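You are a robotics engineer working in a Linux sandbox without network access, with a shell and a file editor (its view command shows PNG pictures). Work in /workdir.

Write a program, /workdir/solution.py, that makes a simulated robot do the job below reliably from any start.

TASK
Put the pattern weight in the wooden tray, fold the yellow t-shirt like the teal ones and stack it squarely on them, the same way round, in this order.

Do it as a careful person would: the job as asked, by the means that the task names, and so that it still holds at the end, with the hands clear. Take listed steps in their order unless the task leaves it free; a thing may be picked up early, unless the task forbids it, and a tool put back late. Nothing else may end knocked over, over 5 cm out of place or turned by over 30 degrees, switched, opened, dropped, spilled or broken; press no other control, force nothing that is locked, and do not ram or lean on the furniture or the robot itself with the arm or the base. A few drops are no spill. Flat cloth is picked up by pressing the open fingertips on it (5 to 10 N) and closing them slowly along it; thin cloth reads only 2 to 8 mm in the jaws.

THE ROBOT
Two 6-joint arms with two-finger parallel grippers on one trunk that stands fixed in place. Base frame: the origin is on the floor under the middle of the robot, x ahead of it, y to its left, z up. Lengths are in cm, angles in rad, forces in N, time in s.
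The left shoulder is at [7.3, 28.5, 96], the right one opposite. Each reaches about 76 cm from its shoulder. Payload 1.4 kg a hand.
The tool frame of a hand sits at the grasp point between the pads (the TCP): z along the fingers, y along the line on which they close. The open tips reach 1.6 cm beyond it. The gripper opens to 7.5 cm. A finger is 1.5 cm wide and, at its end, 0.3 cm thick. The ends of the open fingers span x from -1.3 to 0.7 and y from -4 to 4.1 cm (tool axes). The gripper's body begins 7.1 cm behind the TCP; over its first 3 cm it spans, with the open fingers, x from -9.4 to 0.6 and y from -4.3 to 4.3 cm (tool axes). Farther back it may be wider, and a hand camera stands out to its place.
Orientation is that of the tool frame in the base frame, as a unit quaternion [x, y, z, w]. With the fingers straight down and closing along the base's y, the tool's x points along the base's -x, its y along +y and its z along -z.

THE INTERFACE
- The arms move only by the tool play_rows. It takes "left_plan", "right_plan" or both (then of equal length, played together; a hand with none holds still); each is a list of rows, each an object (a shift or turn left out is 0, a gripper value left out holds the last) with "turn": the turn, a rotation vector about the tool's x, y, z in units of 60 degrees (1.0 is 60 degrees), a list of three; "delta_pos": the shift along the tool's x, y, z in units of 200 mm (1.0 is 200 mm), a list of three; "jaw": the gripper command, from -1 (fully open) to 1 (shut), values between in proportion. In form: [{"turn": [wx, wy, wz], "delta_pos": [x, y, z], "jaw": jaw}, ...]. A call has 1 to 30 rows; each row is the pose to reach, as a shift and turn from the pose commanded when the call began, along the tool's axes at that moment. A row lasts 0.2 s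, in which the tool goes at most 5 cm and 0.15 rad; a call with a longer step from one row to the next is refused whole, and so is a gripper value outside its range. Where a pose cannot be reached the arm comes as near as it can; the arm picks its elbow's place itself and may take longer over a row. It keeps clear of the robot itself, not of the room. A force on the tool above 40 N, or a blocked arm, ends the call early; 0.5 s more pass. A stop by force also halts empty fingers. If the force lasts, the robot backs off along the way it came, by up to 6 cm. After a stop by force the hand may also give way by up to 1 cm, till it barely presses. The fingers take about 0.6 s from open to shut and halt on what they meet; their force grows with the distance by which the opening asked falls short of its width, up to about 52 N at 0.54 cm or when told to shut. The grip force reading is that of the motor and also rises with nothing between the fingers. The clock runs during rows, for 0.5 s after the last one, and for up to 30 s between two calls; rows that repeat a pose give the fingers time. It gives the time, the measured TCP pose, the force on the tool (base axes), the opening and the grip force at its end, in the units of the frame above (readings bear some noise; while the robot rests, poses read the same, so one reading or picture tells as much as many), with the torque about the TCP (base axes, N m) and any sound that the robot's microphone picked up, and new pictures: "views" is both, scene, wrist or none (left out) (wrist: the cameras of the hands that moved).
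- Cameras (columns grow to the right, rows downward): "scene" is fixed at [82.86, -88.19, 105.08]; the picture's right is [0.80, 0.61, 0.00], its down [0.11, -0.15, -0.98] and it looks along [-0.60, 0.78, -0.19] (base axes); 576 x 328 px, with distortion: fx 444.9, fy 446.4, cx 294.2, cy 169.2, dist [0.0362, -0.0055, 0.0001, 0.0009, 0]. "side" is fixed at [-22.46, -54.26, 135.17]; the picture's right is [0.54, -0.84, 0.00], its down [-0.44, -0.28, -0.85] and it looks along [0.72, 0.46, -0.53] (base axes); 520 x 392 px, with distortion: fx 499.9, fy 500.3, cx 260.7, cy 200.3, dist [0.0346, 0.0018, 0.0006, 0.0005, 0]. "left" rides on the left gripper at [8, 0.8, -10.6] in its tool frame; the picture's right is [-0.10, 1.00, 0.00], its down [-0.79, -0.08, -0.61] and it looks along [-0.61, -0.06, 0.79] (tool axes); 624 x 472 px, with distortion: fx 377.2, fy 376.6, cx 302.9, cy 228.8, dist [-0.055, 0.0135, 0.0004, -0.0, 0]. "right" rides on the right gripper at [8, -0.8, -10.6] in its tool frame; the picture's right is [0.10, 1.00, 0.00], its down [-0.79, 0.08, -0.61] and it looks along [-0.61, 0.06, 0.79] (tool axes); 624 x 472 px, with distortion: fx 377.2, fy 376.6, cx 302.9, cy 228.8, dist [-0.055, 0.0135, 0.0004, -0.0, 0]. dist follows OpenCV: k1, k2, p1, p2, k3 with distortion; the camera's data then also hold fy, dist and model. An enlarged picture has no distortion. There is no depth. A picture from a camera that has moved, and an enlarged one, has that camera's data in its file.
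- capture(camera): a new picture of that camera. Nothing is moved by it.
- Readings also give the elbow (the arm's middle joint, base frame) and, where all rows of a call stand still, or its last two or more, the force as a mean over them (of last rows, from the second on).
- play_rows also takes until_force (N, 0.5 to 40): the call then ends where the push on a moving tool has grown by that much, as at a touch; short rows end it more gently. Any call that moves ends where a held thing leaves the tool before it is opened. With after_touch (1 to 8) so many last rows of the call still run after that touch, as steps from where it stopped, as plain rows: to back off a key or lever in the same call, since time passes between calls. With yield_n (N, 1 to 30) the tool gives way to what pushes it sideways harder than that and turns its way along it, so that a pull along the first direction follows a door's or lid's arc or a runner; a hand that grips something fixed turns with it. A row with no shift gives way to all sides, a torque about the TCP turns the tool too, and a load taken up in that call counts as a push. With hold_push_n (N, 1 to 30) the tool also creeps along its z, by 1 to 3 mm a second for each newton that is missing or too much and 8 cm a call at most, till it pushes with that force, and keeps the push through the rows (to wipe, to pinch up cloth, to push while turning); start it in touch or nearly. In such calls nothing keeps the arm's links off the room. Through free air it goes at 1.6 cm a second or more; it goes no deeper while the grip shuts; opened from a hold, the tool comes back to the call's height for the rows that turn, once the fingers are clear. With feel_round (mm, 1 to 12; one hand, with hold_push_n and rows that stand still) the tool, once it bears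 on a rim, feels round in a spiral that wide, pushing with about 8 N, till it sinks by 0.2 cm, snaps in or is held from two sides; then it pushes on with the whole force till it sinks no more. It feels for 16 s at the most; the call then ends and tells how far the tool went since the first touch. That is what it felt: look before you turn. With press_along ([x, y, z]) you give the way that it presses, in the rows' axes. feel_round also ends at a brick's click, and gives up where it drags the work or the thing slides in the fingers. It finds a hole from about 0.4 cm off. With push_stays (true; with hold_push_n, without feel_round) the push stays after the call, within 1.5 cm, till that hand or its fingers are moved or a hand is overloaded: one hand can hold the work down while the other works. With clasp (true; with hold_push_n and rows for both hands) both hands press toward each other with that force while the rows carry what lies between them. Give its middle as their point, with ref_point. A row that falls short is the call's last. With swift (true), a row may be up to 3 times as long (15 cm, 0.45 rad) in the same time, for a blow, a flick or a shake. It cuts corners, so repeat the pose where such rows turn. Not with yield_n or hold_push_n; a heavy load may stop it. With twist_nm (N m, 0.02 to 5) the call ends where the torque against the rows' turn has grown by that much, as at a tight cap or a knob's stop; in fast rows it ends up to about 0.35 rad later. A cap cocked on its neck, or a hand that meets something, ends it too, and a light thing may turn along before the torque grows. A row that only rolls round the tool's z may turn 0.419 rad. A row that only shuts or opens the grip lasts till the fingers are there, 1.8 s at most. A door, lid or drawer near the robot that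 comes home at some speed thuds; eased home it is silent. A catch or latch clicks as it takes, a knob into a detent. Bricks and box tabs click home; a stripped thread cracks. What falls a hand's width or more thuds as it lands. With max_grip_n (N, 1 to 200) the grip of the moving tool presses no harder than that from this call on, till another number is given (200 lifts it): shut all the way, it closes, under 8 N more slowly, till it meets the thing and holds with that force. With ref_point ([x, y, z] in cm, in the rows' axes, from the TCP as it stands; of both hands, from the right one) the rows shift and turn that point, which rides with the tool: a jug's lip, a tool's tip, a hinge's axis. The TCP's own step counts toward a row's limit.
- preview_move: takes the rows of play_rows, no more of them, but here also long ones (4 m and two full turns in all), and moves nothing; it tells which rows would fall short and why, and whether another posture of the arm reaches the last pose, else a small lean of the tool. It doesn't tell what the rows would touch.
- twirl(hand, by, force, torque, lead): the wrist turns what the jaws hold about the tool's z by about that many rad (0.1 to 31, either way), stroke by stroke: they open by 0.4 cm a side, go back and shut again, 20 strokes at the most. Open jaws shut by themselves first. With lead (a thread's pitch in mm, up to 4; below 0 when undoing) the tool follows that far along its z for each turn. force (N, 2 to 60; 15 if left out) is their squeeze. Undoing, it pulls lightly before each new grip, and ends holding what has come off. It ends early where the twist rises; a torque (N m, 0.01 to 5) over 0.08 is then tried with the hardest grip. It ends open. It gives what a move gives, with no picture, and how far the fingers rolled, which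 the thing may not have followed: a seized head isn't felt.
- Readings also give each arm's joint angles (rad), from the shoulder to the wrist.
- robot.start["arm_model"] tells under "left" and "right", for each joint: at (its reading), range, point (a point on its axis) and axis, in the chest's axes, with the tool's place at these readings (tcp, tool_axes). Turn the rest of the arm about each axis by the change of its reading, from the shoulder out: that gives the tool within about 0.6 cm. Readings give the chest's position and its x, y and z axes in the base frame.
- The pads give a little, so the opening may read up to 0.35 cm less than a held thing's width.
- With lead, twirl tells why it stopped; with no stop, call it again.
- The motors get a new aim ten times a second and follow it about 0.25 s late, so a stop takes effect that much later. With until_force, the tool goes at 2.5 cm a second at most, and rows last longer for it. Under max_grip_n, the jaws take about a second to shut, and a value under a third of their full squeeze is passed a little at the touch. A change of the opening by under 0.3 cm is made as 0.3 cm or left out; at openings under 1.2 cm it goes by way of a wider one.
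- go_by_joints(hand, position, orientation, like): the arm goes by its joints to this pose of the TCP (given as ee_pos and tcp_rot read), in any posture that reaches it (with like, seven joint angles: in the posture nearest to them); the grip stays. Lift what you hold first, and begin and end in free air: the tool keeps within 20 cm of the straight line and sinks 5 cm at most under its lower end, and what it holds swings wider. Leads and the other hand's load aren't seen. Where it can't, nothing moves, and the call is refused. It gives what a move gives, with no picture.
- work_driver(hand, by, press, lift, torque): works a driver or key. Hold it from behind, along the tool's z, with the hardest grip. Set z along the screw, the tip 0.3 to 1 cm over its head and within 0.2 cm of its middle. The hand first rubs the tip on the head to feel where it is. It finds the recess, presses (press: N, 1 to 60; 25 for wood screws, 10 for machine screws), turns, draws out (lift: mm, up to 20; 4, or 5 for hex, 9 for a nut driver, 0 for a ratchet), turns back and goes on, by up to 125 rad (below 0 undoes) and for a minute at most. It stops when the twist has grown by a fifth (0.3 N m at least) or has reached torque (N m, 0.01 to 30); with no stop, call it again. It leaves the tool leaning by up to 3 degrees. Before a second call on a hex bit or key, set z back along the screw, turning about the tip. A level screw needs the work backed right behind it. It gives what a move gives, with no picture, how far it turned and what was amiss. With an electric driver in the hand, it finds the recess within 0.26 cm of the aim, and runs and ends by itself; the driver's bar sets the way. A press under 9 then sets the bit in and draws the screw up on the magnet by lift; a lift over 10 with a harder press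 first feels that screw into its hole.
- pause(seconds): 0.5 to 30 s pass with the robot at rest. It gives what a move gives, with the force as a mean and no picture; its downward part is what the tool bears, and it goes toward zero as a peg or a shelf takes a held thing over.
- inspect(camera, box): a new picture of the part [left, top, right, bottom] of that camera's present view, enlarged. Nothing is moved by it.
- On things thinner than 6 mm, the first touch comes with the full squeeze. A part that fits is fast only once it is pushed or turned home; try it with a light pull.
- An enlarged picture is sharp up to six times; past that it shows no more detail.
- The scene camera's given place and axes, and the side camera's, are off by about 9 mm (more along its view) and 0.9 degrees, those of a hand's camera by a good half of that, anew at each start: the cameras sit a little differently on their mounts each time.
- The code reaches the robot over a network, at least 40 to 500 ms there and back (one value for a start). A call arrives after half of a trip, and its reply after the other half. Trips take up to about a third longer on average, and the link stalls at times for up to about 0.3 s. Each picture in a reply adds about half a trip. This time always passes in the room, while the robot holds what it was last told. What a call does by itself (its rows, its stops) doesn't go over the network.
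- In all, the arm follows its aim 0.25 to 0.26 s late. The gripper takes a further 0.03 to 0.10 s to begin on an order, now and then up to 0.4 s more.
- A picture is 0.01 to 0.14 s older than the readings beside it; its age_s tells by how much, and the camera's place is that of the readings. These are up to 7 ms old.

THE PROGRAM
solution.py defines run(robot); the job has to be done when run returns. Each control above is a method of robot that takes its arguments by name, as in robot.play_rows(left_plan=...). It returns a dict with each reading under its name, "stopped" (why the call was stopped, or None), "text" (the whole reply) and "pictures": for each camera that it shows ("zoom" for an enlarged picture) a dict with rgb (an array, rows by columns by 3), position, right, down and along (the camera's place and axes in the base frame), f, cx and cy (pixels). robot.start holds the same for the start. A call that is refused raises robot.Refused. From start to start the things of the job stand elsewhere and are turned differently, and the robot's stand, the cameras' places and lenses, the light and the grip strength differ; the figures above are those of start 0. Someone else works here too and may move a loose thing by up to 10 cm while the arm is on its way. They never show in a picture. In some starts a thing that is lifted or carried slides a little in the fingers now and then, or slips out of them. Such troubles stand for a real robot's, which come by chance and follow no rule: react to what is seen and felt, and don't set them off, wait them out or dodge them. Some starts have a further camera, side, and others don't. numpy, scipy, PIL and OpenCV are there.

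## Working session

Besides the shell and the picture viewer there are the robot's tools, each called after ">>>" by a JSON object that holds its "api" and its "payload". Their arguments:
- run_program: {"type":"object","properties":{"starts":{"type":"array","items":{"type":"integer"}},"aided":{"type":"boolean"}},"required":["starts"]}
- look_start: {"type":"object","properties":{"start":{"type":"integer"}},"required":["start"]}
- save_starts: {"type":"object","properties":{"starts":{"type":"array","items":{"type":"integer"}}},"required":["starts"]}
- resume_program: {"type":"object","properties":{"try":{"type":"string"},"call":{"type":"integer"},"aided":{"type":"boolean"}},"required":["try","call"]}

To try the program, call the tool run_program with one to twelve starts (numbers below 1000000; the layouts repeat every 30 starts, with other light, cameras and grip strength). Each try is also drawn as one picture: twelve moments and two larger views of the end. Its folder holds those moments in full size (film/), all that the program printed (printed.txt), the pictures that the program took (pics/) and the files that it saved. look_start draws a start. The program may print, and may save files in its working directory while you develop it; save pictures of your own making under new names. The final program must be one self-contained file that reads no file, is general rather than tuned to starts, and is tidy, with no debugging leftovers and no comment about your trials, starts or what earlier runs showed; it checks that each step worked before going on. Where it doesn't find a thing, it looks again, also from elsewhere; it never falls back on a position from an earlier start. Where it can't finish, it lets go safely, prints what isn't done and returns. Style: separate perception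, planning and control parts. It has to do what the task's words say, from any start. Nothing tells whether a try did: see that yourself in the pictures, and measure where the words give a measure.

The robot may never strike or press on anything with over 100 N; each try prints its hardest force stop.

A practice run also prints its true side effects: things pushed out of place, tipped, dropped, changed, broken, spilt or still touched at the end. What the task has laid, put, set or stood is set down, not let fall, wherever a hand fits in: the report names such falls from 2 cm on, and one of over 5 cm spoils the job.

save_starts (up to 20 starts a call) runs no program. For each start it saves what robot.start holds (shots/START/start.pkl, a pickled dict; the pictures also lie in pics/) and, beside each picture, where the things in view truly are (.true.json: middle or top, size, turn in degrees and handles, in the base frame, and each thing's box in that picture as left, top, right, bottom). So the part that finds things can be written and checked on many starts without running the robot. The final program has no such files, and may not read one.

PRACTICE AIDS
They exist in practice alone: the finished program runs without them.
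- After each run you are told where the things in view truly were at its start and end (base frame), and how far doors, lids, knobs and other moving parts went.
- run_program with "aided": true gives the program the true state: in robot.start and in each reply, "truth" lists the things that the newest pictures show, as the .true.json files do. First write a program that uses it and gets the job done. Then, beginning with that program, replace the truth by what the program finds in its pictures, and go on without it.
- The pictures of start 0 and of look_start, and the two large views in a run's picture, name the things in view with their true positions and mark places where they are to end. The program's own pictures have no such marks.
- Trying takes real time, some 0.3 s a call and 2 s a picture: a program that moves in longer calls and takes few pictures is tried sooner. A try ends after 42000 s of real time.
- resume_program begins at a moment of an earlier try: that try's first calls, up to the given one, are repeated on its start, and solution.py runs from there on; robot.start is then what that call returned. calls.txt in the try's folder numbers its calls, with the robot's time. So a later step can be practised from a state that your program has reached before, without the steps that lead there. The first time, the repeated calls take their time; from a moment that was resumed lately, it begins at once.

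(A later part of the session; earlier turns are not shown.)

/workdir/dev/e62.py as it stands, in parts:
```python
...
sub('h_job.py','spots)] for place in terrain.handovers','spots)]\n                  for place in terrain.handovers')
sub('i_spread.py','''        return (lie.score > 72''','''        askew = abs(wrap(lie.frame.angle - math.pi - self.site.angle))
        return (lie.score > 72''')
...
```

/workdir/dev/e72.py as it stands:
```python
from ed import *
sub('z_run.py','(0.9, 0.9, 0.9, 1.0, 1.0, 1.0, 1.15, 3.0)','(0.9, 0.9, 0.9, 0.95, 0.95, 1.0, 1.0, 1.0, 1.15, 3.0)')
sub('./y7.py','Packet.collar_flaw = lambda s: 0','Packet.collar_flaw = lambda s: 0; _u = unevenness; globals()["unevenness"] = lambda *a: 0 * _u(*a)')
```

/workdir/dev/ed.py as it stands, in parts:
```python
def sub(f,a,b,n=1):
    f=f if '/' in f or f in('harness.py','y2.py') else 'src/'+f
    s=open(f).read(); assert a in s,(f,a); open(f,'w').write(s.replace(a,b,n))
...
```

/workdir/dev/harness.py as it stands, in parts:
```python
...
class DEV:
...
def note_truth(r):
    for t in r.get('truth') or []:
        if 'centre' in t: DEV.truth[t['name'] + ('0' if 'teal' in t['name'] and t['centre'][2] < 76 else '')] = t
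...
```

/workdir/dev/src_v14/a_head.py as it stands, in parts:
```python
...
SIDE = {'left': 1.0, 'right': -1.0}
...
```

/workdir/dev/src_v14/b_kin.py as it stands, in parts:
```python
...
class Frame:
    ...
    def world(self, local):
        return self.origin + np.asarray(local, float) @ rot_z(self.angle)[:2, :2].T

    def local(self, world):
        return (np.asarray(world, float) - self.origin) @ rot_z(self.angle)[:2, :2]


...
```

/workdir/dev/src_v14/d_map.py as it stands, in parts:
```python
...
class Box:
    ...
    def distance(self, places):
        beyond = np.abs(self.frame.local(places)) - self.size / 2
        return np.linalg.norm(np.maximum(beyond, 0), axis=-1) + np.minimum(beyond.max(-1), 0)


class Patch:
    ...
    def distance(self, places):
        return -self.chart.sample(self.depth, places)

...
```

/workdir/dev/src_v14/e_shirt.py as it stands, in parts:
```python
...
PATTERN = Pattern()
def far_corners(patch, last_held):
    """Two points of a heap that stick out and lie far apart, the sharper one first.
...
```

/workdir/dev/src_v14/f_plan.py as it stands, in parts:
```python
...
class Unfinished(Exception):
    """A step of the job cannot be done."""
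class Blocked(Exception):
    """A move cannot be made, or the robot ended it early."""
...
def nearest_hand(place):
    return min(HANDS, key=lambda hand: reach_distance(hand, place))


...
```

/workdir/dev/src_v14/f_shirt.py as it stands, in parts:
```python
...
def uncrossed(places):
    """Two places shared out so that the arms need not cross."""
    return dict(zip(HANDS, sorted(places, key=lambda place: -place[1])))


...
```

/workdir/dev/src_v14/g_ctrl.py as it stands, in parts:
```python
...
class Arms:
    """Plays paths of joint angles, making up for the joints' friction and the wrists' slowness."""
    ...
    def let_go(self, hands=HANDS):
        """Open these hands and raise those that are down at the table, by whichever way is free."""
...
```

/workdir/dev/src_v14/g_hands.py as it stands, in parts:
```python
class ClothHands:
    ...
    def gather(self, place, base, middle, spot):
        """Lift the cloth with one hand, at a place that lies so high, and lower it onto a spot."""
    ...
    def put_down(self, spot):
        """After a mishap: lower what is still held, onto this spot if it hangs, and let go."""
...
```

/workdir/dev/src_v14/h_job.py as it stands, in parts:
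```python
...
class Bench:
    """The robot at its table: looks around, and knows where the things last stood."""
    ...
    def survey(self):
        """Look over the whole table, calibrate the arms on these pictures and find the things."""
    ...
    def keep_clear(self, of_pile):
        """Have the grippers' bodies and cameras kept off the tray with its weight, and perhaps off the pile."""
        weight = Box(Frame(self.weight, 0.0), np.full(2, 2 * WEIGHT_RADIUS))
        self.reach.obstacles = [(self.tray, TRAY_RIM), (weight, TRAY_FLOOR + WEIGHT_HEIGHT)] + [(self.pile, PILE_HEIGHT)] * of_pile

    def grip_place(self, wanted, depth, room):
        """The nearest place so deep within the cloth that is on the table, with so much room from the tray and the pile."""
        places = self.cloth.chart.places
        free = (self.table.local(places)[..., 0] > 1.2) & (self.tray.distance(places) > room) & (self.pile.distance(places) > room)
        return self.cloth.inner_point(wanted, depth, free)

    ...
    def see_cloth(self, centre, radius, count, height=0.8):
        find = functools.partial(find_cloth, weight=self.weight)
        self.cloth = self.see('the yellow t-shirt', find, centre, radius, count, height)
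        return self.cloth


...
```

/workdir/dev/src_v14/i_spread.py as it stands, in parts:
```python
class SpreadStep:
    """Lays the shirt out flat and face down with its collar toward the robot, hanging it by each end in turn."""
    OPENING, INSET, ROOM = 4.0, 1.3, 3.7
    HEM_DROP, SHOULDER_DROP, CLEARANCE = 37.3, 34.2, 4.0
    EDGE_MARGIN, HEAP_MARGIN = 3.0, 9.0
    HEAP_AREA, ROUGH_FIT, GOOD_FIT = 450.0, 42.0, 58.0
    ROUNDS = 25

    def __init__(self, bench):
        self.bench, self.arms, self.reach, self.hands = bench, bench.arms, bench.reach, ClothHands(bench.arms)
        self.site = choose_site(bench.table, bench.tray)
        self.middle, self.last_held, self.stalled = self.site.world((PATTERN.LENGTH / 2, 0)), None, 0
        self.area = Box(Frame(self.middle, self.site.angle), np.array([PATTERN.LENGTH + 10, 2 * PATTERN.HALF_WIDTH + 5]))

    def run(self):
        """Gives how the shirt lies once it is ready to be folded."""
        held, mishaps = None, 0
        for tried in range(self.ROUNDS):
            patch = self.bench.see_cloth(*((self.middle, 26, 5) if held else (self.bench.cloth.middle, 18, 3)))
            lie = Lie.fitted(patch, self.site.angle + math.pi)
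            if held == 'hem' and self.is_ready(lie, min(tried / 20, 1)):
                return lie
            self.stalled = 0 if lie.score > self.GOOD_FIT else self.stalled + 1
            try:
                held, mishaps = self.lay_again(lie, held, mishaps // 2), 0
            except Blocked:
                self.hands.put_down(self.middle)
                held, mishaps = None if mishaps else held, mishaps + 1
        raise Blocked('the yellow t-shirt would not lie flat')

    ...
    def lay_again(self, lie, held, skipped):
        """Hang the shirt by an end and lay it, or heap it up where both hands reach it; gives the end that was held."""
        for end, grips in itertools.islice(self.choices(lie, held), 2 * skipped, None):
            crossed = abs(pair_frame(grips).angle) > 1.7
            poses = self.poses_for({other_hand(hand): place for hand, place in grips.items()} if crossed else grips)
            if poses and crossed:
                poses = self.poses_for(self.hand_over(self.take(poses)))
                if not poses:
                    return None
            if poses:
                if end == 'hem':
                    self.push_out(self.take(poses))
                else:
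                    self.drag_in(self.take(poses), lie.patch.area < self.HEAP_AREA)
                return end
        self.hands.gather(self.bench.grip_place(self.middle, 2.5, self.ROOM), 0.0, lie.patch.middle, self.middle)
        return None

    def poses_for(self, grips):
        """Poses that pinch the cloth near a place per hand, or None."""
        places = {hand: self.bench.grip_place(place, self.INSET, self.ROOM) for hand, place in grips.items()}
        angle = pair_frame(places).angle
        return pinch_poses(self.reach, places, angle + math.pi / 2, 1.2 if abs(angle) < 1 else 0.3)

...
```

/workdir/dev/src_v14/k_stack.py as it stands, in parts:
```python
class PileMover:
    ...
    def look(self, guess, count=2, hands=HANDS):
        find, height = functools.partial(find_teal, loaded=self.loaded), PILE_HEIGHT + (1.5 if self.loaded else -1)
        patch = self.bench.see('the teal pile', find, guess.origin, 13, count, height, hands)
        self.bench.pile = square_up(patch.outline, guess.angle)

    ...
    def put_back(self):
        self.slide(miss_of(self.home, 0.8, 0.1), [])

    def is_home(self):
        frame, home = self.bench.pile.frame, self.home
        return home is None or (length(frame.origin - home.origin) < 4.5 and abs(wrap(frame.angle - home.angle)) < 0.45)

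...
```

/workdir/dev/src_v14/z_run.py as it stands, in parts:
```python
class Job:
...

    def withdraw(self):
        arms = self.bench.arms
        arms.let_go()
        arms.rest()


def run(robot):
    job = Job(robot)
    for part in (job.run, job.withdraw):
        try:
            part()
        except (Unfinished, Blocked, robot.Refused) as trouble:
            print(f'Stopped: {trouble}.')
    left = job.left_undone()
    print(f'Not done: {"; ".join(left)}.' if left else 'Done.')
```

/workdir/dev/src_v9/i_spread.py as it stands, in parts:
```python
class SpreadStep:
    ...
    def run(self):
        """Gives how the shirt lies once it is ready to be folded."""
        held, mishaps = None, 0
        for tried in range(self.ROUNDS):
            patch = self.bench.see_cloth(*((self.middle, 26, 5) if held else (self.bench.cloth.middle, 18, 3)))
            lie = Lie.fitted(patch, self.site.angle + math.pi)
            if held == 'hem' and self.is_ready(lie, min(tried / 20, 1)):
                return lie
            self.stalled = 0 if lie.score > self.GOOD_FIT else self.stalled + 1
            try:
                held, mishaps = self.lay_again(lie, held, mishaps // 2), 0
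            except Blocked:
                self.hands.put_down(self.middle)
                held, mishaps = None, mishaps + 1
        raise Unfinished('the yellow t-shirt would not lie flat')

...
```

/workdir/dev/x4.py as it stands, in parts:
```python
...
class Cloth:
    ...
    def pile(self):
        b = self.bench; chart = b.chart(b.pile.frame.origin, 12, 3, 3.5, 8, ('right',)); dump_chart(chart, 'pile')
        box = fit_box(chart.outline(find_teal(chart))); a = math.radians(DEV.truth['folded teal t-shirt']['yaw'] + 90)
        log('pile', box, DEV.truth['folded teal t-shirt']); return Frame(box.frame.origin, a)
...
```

View /workdir/tmp/m2.png

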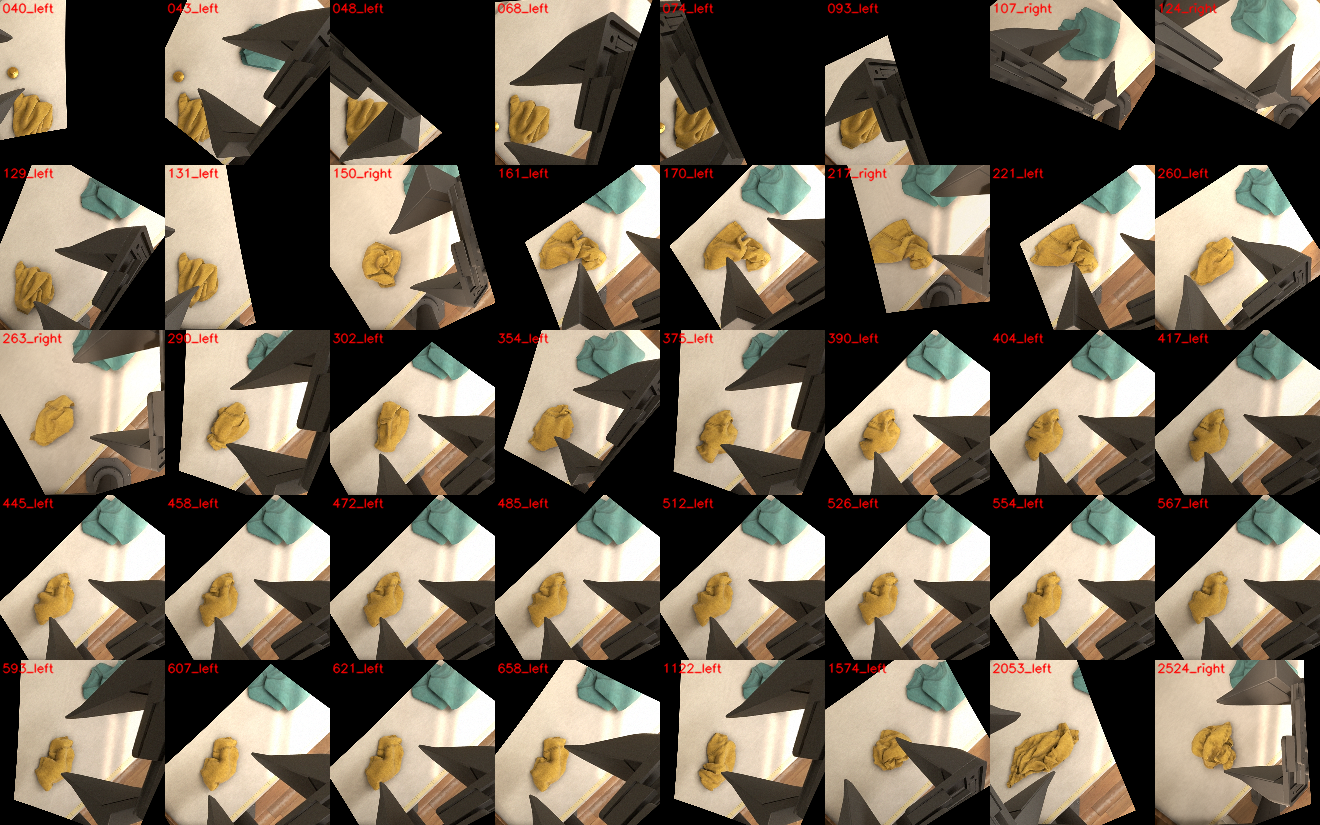

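View /workdir/tmp/m.png

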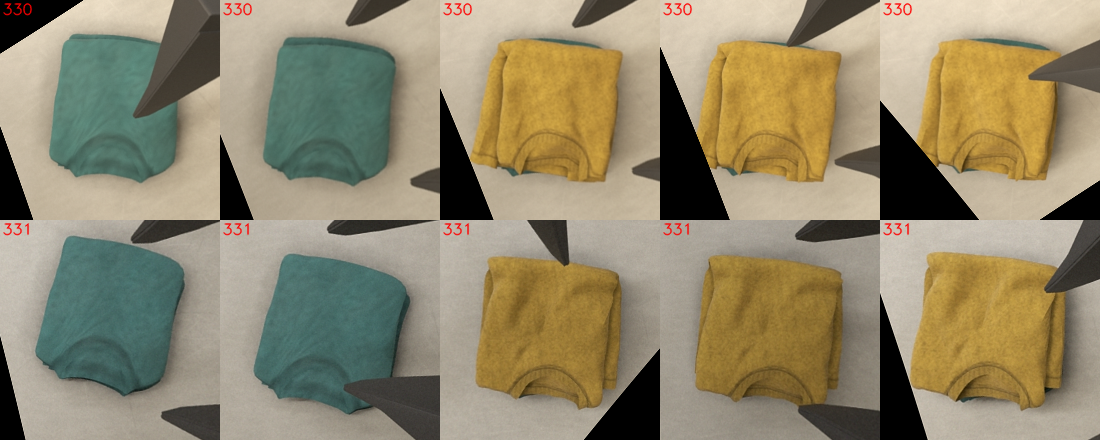

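```bash
cd /workdir/dev; cat > e75.py <<'EOF'
from ed import *
sub('i_spread.py','''        self.hands.gather(self.bench.grip_place(self.middle, 2.5, self.ROOM), 0.0, lie.patch.middle, self.middle)
        return None
''','''        self.heap_up(lie.patch)
        return None

    def heap_up(self, patch):
        """Move the shirt to the middle with one hand; if it is stuck there, draw it aside by a corner so that it falls anew."""
        place, depth, spot = self.middle, 2.5, self.middle
        if self.stalled >= 3 and patch.distance(self.middle) < 0:
            place, depth = far_corners(patch, None)[self.stalled % 2], self.INSET
            spot = self.site.world((PATTERN.LENGTH / 2, 10 * SIDE[nearest_hand(place)]))
        self.hands.gather(self.bench.grip_place(place, depth, self.ROOM), 0.0, patch.middle, spot)
''')
sub('i_spread.py','ROUNDS = 25','ROUNDS = 50')
sub('i_spread.py',"raise Blocked('the yellow t-shirt would not lie flat')","raise Unfinished('the yellow t-shirt would not lie flat')")
sub('z_run.py','''    def withdraw(self):
''','''    def restore_pile(self):
        if self.mover and not self.mover.is_home():
            self.bench.arms.let_go()
            self.mover.look(self.bench.pile.frame)
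            self.mover.put_back()

    def withdraw(self):
''')
sub('z_run.py','(job.run, job.withdraw)','(job.run, job.restore_pile, job.withdraw)')
EOF
PYTHONPATH=. python3 e75.py; cat > y9.py <<'EOF'
_tk = Arms.take
def tk(self, r):
    if time.time() - DEV.t0 > 720: raise TimeoutError('real cap')
    _tk(self, r)
Arms.take = tk; DEV.cap = 190
def run(robot):
    note_truth(robot.start); b = Bench(robot); b.survey()
    if b.weight is None: b.weight = b.tray.frame.origin
    S = SpreadStep(b); b.keep_clear(True); p = b.cloth
    for stalled in (0, 4):
        S.stalled = stalled; on = p.distance(S.middle) < 0
        try: S.heap_up(p)
        except Blocked as e: print('blocked', e); S.hands.put_down(S.middle)
        p = b.see_cloth(b.cloth.middle if stalled else S.middle, 18, 3)
        print('stalled', stalled, 'on middle', on, 'area', round(p.area), 'extent', np.ptp(p.outline, axis=0), 'two hands', bool(S.poses_for(uncrossed(far_corners(p, None)))), 'edge %.1f' % b.table.local(p.outline)[:, 0].min(), flush=True)
    raise RuntimeError('partial test only')
EOF
./build.sh y9.py; timeout 60 python3 fake.py 0 2>&1 | tail -12 | cut -c1-160
```

```text
  File "/workdir/solution.py", line 2721, in run
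    S.stalled = stalled; on = p.distance(S.middle) < 0
                              ~~~~~~~~~~^^^^^^^^^^
  File "/workdir/solution.py", line 543, in distance
    return -self.chart.sample(self.depth, places)
            ~~~~~~~~~~~~~~~~~^^^^^^^^^^^^^^^^^^^^
  File "/workdir/solution.py", line 494, in sample
    return ndimage.map_coordinates(image.astype(np.float32), cells, order=1, mode='nearest')
           ~~~~~~~~~~~~~~~~~~~~~~~^^^^^^^^^^^^^^^^^^^^^^^^^^^^^^^^^^^^^^^^^^^^^^^^^^^^^^^^^^
    raise RuntimeError('input and output rank must be > 0')
RuntimeError: input and output rank must be > 0
```

```bash
cd /workdir/dev; sed -i 's/patch.distance(self.middle) < 0/patch.distance(self.middle[None])[0] < 0/' src/i_spread.py; sed -i 's/p.distance(S.middle) < 0/p.distance(S.middle[None])[0] < 0/' y9.py; ./build.sh y9.py; timeout 80 python3 fake.py 0 2>&1 | grep -E "stalled|Error|blocked" | cut -c1-160
```

```text
blocked a hand has not caught the cloth
stalled 0 on middle True area 276 extent [18.6 21.6] two hands True edge 14.5
blocked a hand has not caught the cloth
stalled 4 on middle True area 274 extent [18.6 21.6] two hands True edge 14.5
    raise RuntimeError('partial test only')
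RuntimeError: partial test only
```

>>> {"api": "run_program", "payload": {"starts": [334,317,330], "aided": true}}

```text
start 334: the program crashed; ended at 97 s after 37 calls; force stops 0; side effects: none; picture: runs/052_start334/film.png
truly, at the start (base frame, cm): pattern weight middle [56.9, 30.9, 75.8], turned -5.0 degrees; wooden tray top [15.9, 47.7, 74.5], turned 135.0 degrees; yellow t-shirt middle [35.7, 31.7, 76.4], its own corners (two of the hem, then the upper outer ends) [[33.0, 31.0, 74.2], [27.2, 29.0, 74.3], [27.2, 31.2, 74.4], [42.1, 34.9, 74.1]], the middle of its top edge [25.0, 37.2, 74.2], 26% lying open; wooden tray middle [15.9, 47.7, 75.1], turned -45.0 degrees
truly, at the end (base frame, cm): pattern weight middle [56.9, 30.9, 75.8], turned -5.0 degrees; wooden tray top [15.9, 47.7, 74.5], turned 135.0 degrees; yellow t-shirt middle [51.5, 30.6, 77.2], its own corners (two of the hem, then the upper outer ends) [[49.6, 20.6, 75.0], [52.8, 29.6, 81.3], [49.2, 22.7, 76.2], [47.4, 26.2, 74.1]], the middle of its top edge [47.9, 28.7, 77.6], 20% lying open
stalled 0 on middle False area 191 extent [17.8 14.5] two hands True edge 12.8
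stalled 4 on middle True area 233 extent [18.1 18.4] two hands False edge 25.0
Traceback (most recent call last):
  File "solution.py", line 2726, in run
    raise RuntimeError('partial test only')
RuntimeError: partial test only

start 317: the program crashed; ended at 92 s after 37 calls; force stops 0; side effects: none; picture: runs/052_start317/film.png
truly, at the start (base frame, cm): pattern weight middle [33.3, -19.8, 75.8], turned -114.0 degrees; wooden tray top [65.4, 1.8, 74.5], turned 45.0 degrees; yellow t-shirt middle [47.7, -18.1, 76.4], its own corners (two of the hem, then the upper outer ends) [[48.6, -15.5, 74.2], [50.1, -9.5, 74.3], [51.9, -10.7, 74.4], [46.9, -25.2, 74.1]], the middle of its top edge [58.1, -12.2, 74.2], 26% lying open; folded teal t-shirt middle [27.6, -53.8, 77.0], turned -96.0 degrees; folded teal t-shirt middle [27.6, -53.7, 75.0], turned -99.0 degrees; wooden tray middle [65.4, 1.8, 75.1], turned -135.0 degrees
truly, at the end (base frame, cm): pattern weight middle [33.3, -19.8, 75.8], turned -114.0 degrees; wooden tray top [65.4, 1.8, 74.5], turned 45.0 degrees; yellow t-shirt middle [48.3, -29.4, 77.0], its own corners (two of the hem, then the upper outer ends) [[50.1, -29.3, 74.1], [46.0, -19.7, 74.2], [52.9, -32.5, 74.1], [51.5, -31.6, 77.4]], the middle of its top edge [55.3, -30.4, 74.6], 19% lying open; folded teal t-shirt middle [27.6, -53.8, 77.0], turned -96.0 degrees; folded teal t-shirt middle [27.6, -53.7, 75.0], turned -99.0 degrees; wooden tray middle [65.4, 1.8, 75.1], turned -135.0 degrees
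stalled 0 on middle True area 244 extent [23. 17.] two hands False edge 16.2
stalled 4 on middle True area 233 extent [17.8 19.1] two hands True edge 22.4
Traceback (most recent call last):
  File "solution.py", line 2726, in run
    raise RuntimeError('partial test only')
RuntimeError: partial test only

start 330: the program crashed; ended at 94 s after 37 calls; force stops 0; side effects: none; picture: runs/052_start330/film.png
truly, at the start (base frame, cm): pattern weight middle [53.4, -35.1, 75.8], turned -31.0 degrees; wooden tray top [50.0, 12.5, 74.5], turned 90.0 degrees; yellow t-shirt middle [52.6, -12.9, 76.4], its own corners (two of the hem, then the upper outer ends) [[51.4, -10.4, 74.2], [48.3, -5.1, 74.3], [50.5, -4.7, 74.4], [57.0, -18.6, 74.1]], the middle of its top edge [56.0, -1.4, 74.2], 26% lying open; wooden tray middle [50.0, 12.5, 75.1], turned -90.0 degrees; folded teal t-shirt middle [55.7, -61.7, 77.0], turned -116.0 degrees; folded teal t-shirt middle [55.9, -61.5, 75.0], turned -119.0 degrees
truly, at the end (base frame, cm): pattern weight middle [53.4, -35.1, 75.8], turned -31.0 degrees; wooden tray top [50.0, 12.5, 74.5], turned 90.0 degrees; yellow t-shirt middle [47.2, -24.4, 77.1], its own corners (two of the hem, then the upper outer ends) [[53.5, -24.9, 74.2], [51.4, -18.3, 74.5], [47.4, -16.3, 74.1], [51.2, -23.0, 75.6]], the middle of its top edge [49.6, -22.2, 79.7], 17% lying open; wooden tray middle [50.0, 12.5, 75.1], turned -90.0 degrees
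stalled 0 on middle True area 233 extent [16.8 18.7] two hands True edge 15.6
stalled 4 on middle True area 193 extent [14.  18.8] two hands True edge 11.9
Traceback (most recent call last):
  File "solution.py", line 2726, in run
    raise RuntimeError('partial test only')
RuntimeError: partial test only
```

```bash
cd /workdir/dev; cat build.sh; cat dry.sh; ls src src_v14; diff -r src_v14 src
```

```text
#!/bin/bash
cd /workdir/dev; if [ -z "$1" ]; then cat src/*.py > ../solution.py; else cat src/*.py harness.py "$@" > ../solution.py; fi; python3 -c "compile(open('/workdir/solution.py').read(),'s','exec')"
#!/bin/bash
cd /workdir/dev; for k in "$@"; do (timeout 280 python3 fake.py $k | tr '\n' ' '; echo; grep -E "BLOCK|Trace|Error" ../tmp/fake$k/log.txt | sort | uniq -c | cut -c1-150 | head -5) > ../tmp/dry$k.txt 2>&1 & done; wait; for k in "$@"; do cut -c1-400 ../tmp/dry$k.txt; done
src:
a_head.py
b_kin.py
c_calib.py
d_map.py
e_shirt.py
f_plan.py
f_push.py
f_shirt.py
g_ctrl.py
g_hands.py
h_job.py
i_spread.py
j_fold.py
k_stack.py
z_run.py

src_v14:
a_head.py
b_kin.py
c_calib.py
d_map.py
e_shirt.py
f_plan.py
f_push.py
f_shirt.py
g_ctrl.py
g_hands.py
h_job.py
i_spread.py
j_fold.py
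k_stack.py
z_run.py
diff -r src_v14/i_spread.py src/i_spread.py
9c9
<     ROUNDS = 25
---
>     ROUNDS = 50
31c31
<         raise Blocked('the yellow t-shirt would not lie flat')
---
>         raise Unfinished('the yellow t-shirt would not lie flat')
74c74
<         self.hands.gather(self.bench.grip_place(self.middle, 2.5, self.ROOM), 0.0, lie.patch.middle, self.middle)
---
>         self.heap_up(lie.patch)
75a76,83
> 
>     def heap_up(self, patch):
>         """Move the shirt to the middle with one hand; if it is stuck there, draw it aside by a corner so that it falls anew."""
>         place, depth, spot = self.middle, 2.5, self.middle
>         if self.stalled >= 3 and patch.distance(self.middle[None])[0] < 0:
>             place, depth = far_corners(patch, None)[self.stalled % 2], self.INSET
>             spot = self.site.world((PATTERN.LENGTH / 2, 10 * SIDE[nearest_hand(place)]))
>         self.hands.gather(self.bench.grip_place(place, depth, self.ROOM), 0.0, patch.middle, spot)
diff -r src_v14/z_run.py src/z_run.py
49a50,55
>     def restore_pile(self):
>         if self.mover and not self.mover.is_home():
>             self.bench.arms.let_go()
>             self.mover.look(self.bench.pile.frame)
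>             self.mover.put_back()
> 
58c64
<     for part in (job.run, job.withdraw):
---
>     for part in (job.run, job.restore_pile, job.withdraw):
```

```bash
cd /workdir/dev; ./build.sh; md5sum ../solution.py; grep -c -E "DEV|harness|pickle" ../solution.py; awk 'length>132' ../solution.py | wc -l; cat src/z_run.py; sed -n 1,90p src/i_spread.py; grep -n "def is_home" -A12 src/*.py; grep -n "def put_back" -A25 src/*.py; grep -n "def let_go" -A22 src/*.py
```

```text
aeadd96120030873ac318ccf44a98b9e  ../solution.py
0
0


class Job:
    """Takes the steps in their order, and knows which are still to do."""
    TASKS = {'weight': 'putting the pattern weight in the tray', 'shirt': 'folding the yellow t-shirt neatly and stacking it',
             'pile': 'putting the teal pile back in its place'}
    ALLOWED_FLAWS = (0.9, 0.9, 0.9, 0.95, 0.95, 1.0, 1.0, 1.0, 1.15, 3.0)

    def __init__(self, robot):
        self.bench, self.mover, self.to_do = Bench(robot), None, {'weight', 'shirt'}

    def run(self):
        self.bench.survey()
        weight = WeightStep(self.bench)
        weight.run()
        self.to_do.remove('weight')
        self.fold_and_stack()
        self.to_do.add('weight')
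        if not weight.is_done():
            weight.run()
        self.to_do.remove('weight')

    def fold_and_stack(self):
        """Fold the shirt anew until it lies neatly on the pile, letting a little more pass each time."""
        self.mover = PileMover(self.bench)
        for allowed in self.ALLOWED_FLAWS:
            packet = self.fold()
            if packet is None or packet.flaw_when_carried() > allowed:
                continue
            flaw = StackStep(self.bench, self.mover).run(packet, allowed)
            if flaw < 1.2:
                self.to_do.remove('shirt')
            if flaw < math.inf:
                return

    def fold(self):
        bench, spread = self.bench, SpreadStep(self.bench)
        self.mover.clear(spread.area)
        bench.keep_clear(True)
        try:
            return FoldStep(bench).run(spread.run())
        except Blocked:
            ClothHands(bench.arms).put_down(bench.cloth.middle)
            return None

    def left_undone(self):
        away = {'pile'} if self.mover and not self.mover.is_home() else set()
        return [words for task, words in self.TASKS.items() if task in self.to_do | away]

    def restore_pile(self):
        if self.mover and not self.mover.is_home():
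            self.bench.arms.let_go()
            self.mover.look(self.bench.pile.frame)
            self.mover.put_back()

    def withdraw(self):
        arms = self.bench.arms
        arms.let_go()
        arms.rest()


def run(robot):
    job = Job(robot)
    for part in (job.run, job.restore_pile, job.withdraw):
        try:
            part()
        except (Unfinished, Blocked, robot.Refused) as trouble:
            print(f'Stopped: {trouble}.')
    left = job.left_undone()
    print(f'Not done: {"; ".join(left)}.' if left else 'Done.')


class SpreadStep:
    """Lays the shirt out flat and face down with its collar toward the robot, hanging it by each end in turn."""
    OPENING, INSET, ROOM = 4.0, 1.3, 3.7
    HEM_DROP, SHOULDER_DROP, CLEARANCE = 37.3, 34.2, 4.0
    EDGE_MARGIN, HEAP_MARGIN = 3.0, 9.0
    HEAP_AREA, ROUGH_FIT, GOOD_FIT = 450.0, 42.0, 58.0
    ROUNDS = 50

    def __init__(self, bench):
        self.bench, self.arms, self.reach, self.hands = bench, bench.arms, bench.reach, ClothHands(bench.arms)
        self.site = choose_site(bench.table, bench.tray)
        self.middle, self.last_held, self.stalled = self.site.world((PATTERN.LENGTH / 2, 0)), None, 0
        self.area = Box(Frame(self.middle, self.site.angle), np.array([PATTERN.LENGTH + 10, 2 * PATTERN.HALF_WIDTH + 5]))

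    def run(self):
        """Gives how the shirt lies once it is ready to be folded."""
        held, mishaps = None, 0
        for tried in range(self.ROUNDS):
            patch = self.bench.see_cloth(*((self.middle, 26, 5) if held else (self.bench.cloth.middle, 18, 3)))
            lie = Lie.fitted(patch, self.site.angle + math.pi)
            if held == 'hem' and self.is_ready(lie, min(tried / 20, 1)):
                return lie
            self.stalled = 0 if lie.score > self.GOOD_FIT else self.stalled + 1
            try:
                held, mishaps = self.lay_again(lie, held, mishaps // 2), 0
            except Blocked:
                self.hands.put_down(self.middle)
                held, mishaps = None if mishaps else held, mishaps + 1
        raise Unfinished('the yellow t-shirt would not lie flat')

    def is_ready(self, lie, patience):
        """Whether the shirt lies smooth and face down with both sleeves showing; more is let pass as patience runs out."""
        sleeves = min(lie.extent(side, 21, 29)[1] for side in (1, -1))
        askew = abs(wrap(lie.frame.angle - math.pi - self.site.angle))
        return (lie.score > 72 - 15 * patience and lie.cover() > 0.98 and lie.creases() < 0.01 + 0.1 * patience
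                and sleeves > 15.5 - 4 * patience and askew < 0.2 and not lie.is_face_up())

    def choices(self, lie, held):
        """Ends to hang the shirt by, each with a place per hand, the most promising first."""
        ends, patch = ('hem', 'shoulders') if held == 'shoulders' else ('shoulders', 'hem'), lie.patch
        corners = {'hem': [lie.hem_corner(side) for side in (-1, 1)], 'shoulders': [lie.shoulder(side) for side in (-1, 1)]}
        if lie.score > self.GOOD_FIT:
            order = -1 if lie.is_face_up() else 1
            yield from ((end, dict(zip(HANDS, corners[end][::order]))) for end in ends)
        if self.stalled >= 6 and self.stalled % 3 == 0 and patch.area > self.HEAP_AREA:
            sides = [end_corners(patch, self.site.angle + side * math.pi / 2) for side in (1, -1)]
            sides.sort(key=lambda pair: abs(length(pair[0] - pair[1]) - 2 * PATTERN.HALF_WIDTH))
            yield from (('hem', uncrossed(pair)) for pair in sides)
        if lie.score > (self.ROUGH_FIT if held == 'hem' else self.GOOD_FIT):
            yield from ((end, uncrossed(corners[end])) for end in ends)
        if held and patch.area > self.HEAP_AREA:
            yield ends[0], uncrossed(end_corners(patch, self.site.angle + (ends[0] == 'shoulders') * math.pi))
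        if not held:
            yield 'shoulders', dict(zip(HANDS, far_corners(patch, None)))
        yield 'shoulders', uncrossed(far_corners(patch, self.last_held if held else None))

    def lay_again(self, lie, held, skipped):
        """Hang the shirt by an end and lay it, or heap it up where both hands reach it; gives the end that was held."""
        for end, grips in itertools.islice(self.choices(lie, held), 2 * skipped, None):
            crossed = abs(pair_frame(grips).angle) > 1.7
            poses = self.poses_for({other_hand(hand): place for hand, place in grips.items()} if crossed else grips)
            if poses and crossed:
                poses = self.poses_for(self.hand_over(self.take(poses)))
                if not poses:
                    return None
            if poses:
                if end == 'hem':
                    self.push_out(self.take(poses))
                else:
                    self.drag_in(self.take(poses), lie.patch.area < self.HEAP_AREA)
                return end
        self.heap_up(lie.patch)
        return None

    def heap_up(self, patch):
        """Move the shirt to the middle with one hand; if it is stuck there, draw it aside by a corner so that it falls anew."""
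        place, depth, spot = self.middle, 2.5, self.middle
        if self.stalled >= 3 and patch.distance(self.middle[None])[0] < 0:
            place, depth = far_corners(patch, None)[self.stalled % 2], self.INSET
            spot = self.site.world((PATTERN.LENGTH / 2, 10 * SIDE[nearest_hand(place)]))
        self.hands.gather(self.bench.grip_place(place, depth, self.ROOM), 0.0, patch.middle, spot)

    def poses_for(self, grips):
        """Poses that pinch the cloth near a place per hand, or None."""
        places = {hand: self.bench.grip_place(place, self.INSET, self.ROOM) for hand, place in grips.items()}
        angle = pair_frame(places).angle
        return pinch_poses(self.reach, places, angle + math.pi / 2, 1.2 if abs(angle) < 1 else 0.3)

src/k_stack.py:39:    def is_home(self):
src/k_stack.py-40-        frame, home = self.bench.pile.frame, self.home
src/k_stack.py-41-        return home is None or (length(frame.origin - home.origin) < 4.5 and abs(wrap(frame.angle - home.angle)) < 0.45)
src/k_stack.py-42-
src/k_stack.py-43-    def slide(self, miss, obstacles):
src/k_stack.py-44-        """Move the pile, looking after each stroke, until it misses its goal by little."""
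src/k_stack.py-45-        bench = self.bench
src/k_stack.py-46-        bench.keep_clear(False)
src/k_stack.py-47-        crowding = crowding_of(bench.table, self.home, [bench.tray, *obstacles])
src/k_stack.py-48-        for _ in range(18):
src/k_stack.py-49-            frame = bench.pile.frame
src/k_stack.py-50-            strokes = self.pusher.plan(frame, miss, crowding, not self.loaded) if miss(state_of(frame)) > 0.6 else []
src/k_stack.py-51-            if not strokes:
src/k_stack.py:36:    def put_back(self):
src/k_stack.py-37-        self.slide(miss_of(self.home, 0.8, 0.1), [])
src/k_stack.py-38-
src/k_stack.py-39-    def is_home(self):
src/k_stack.py-40-        frame, home = self.bench.pile.frame, self.home
src/k_stack.py-41-        return home is None or (length(frame.origin - home.origin) < 4.5 and abs(wrap(frame.angle - home.angle)) < 0.45)
src/k_stack.py-42-
src/k_stack.py-43-    def slide(self, miss, obstacles):
src/k_stack.py-44-        """Move the pile, looking after each stroke, until it misses its goal by little."""
src/k_stack.py-45-        bench = self.bench
src/k_stack.py-46-        bench.keep_clear(False)
src/k_stack.py-47-        crowding = crowding_of(bench.table, self.home, [bench.tray, *obstacles])
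src/k_stack.py-48-        for _ in range(18):
src/k_stack.py-49-            frame = bench.pile.frame
src/k_stack.py-50-            strokes = self.pusher.plan(frame, miss, crowding, not self.loaded) if miss(state_of(frame)) > 0.6 else []
src/k_stack.py-51-            if not strokes:
src/k_stack.py-52-                return
src/k_stack.py-53-            stroke, expected = strokes[0], self.pusher.outcome(frame, strokes[0])
src/k_stack.py-54-            try:
src/k_stack.py-55-                if stroke.on_top:
src/k_stack.py-56-                    self.draw(stroke.hand, frame.origin, expected.origin - frame.origin)
src/k_stack.py-57-                else:
src/k_stack.py-58-                    self.push(stroke.hand, self.pusher.rows(frame, stroke))
src/k_stack.py-59-            except Blocked:
src/k_stack.py-60-                self.arms.let_go()
src/k_stack.py-61-            self.look(expected, 2, [stroke.hand])
src/g_ctrl.py:186:    def let_go(self, hands=HANDS):
src/g_ctrl.py-187-        """Open these hands and raise those that are down at the table, by whichever way is free."""
src/g_ctrl.py-188-        self.jaws(hands, JAW_OPEN, settle=1)
src/g_ctrl.py-189-        for aside in (0.0, 3.0, 6.0):
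src/g_ctrl.py-190-            for hand in [hand for hand in hands if self.tip(hand)[2] < TABLE_Z + 10]:
src/g_ctrl.py-191-                pose = self.pose[hand] = self.reach.pose(hand, self.aim[hand])
src/g_ctrl.py-192-                freed = Pose(pose.tip + aside * np.array([0.5, 0.5 * SIDE[hand], 0.7]), pose.yaw, pose.tilt - aside / 30, pose.lean)
src/g_ctrl.py-193-                with contextlib.suppress(Blocked):
src/g_ctrl.py-194-                    self.glide([{hand: freed}, {hand: freed.moved(12 * UP)}], 20 - 2 * aside)
src/g_ctrl.py-195-        if self.adrift.intersection(hands):
src/g_ctrl.py-196-            self.rest(hands)
src/g_ctrl.py-197-
src/g_ctrl.py-198-    def view(self, hand):
src/g_ctrl.py-199-        return View(hand, self.reply['pictures'][hand], self.q[hand], self.way[hand], self.q[other_hand(hand)])
```

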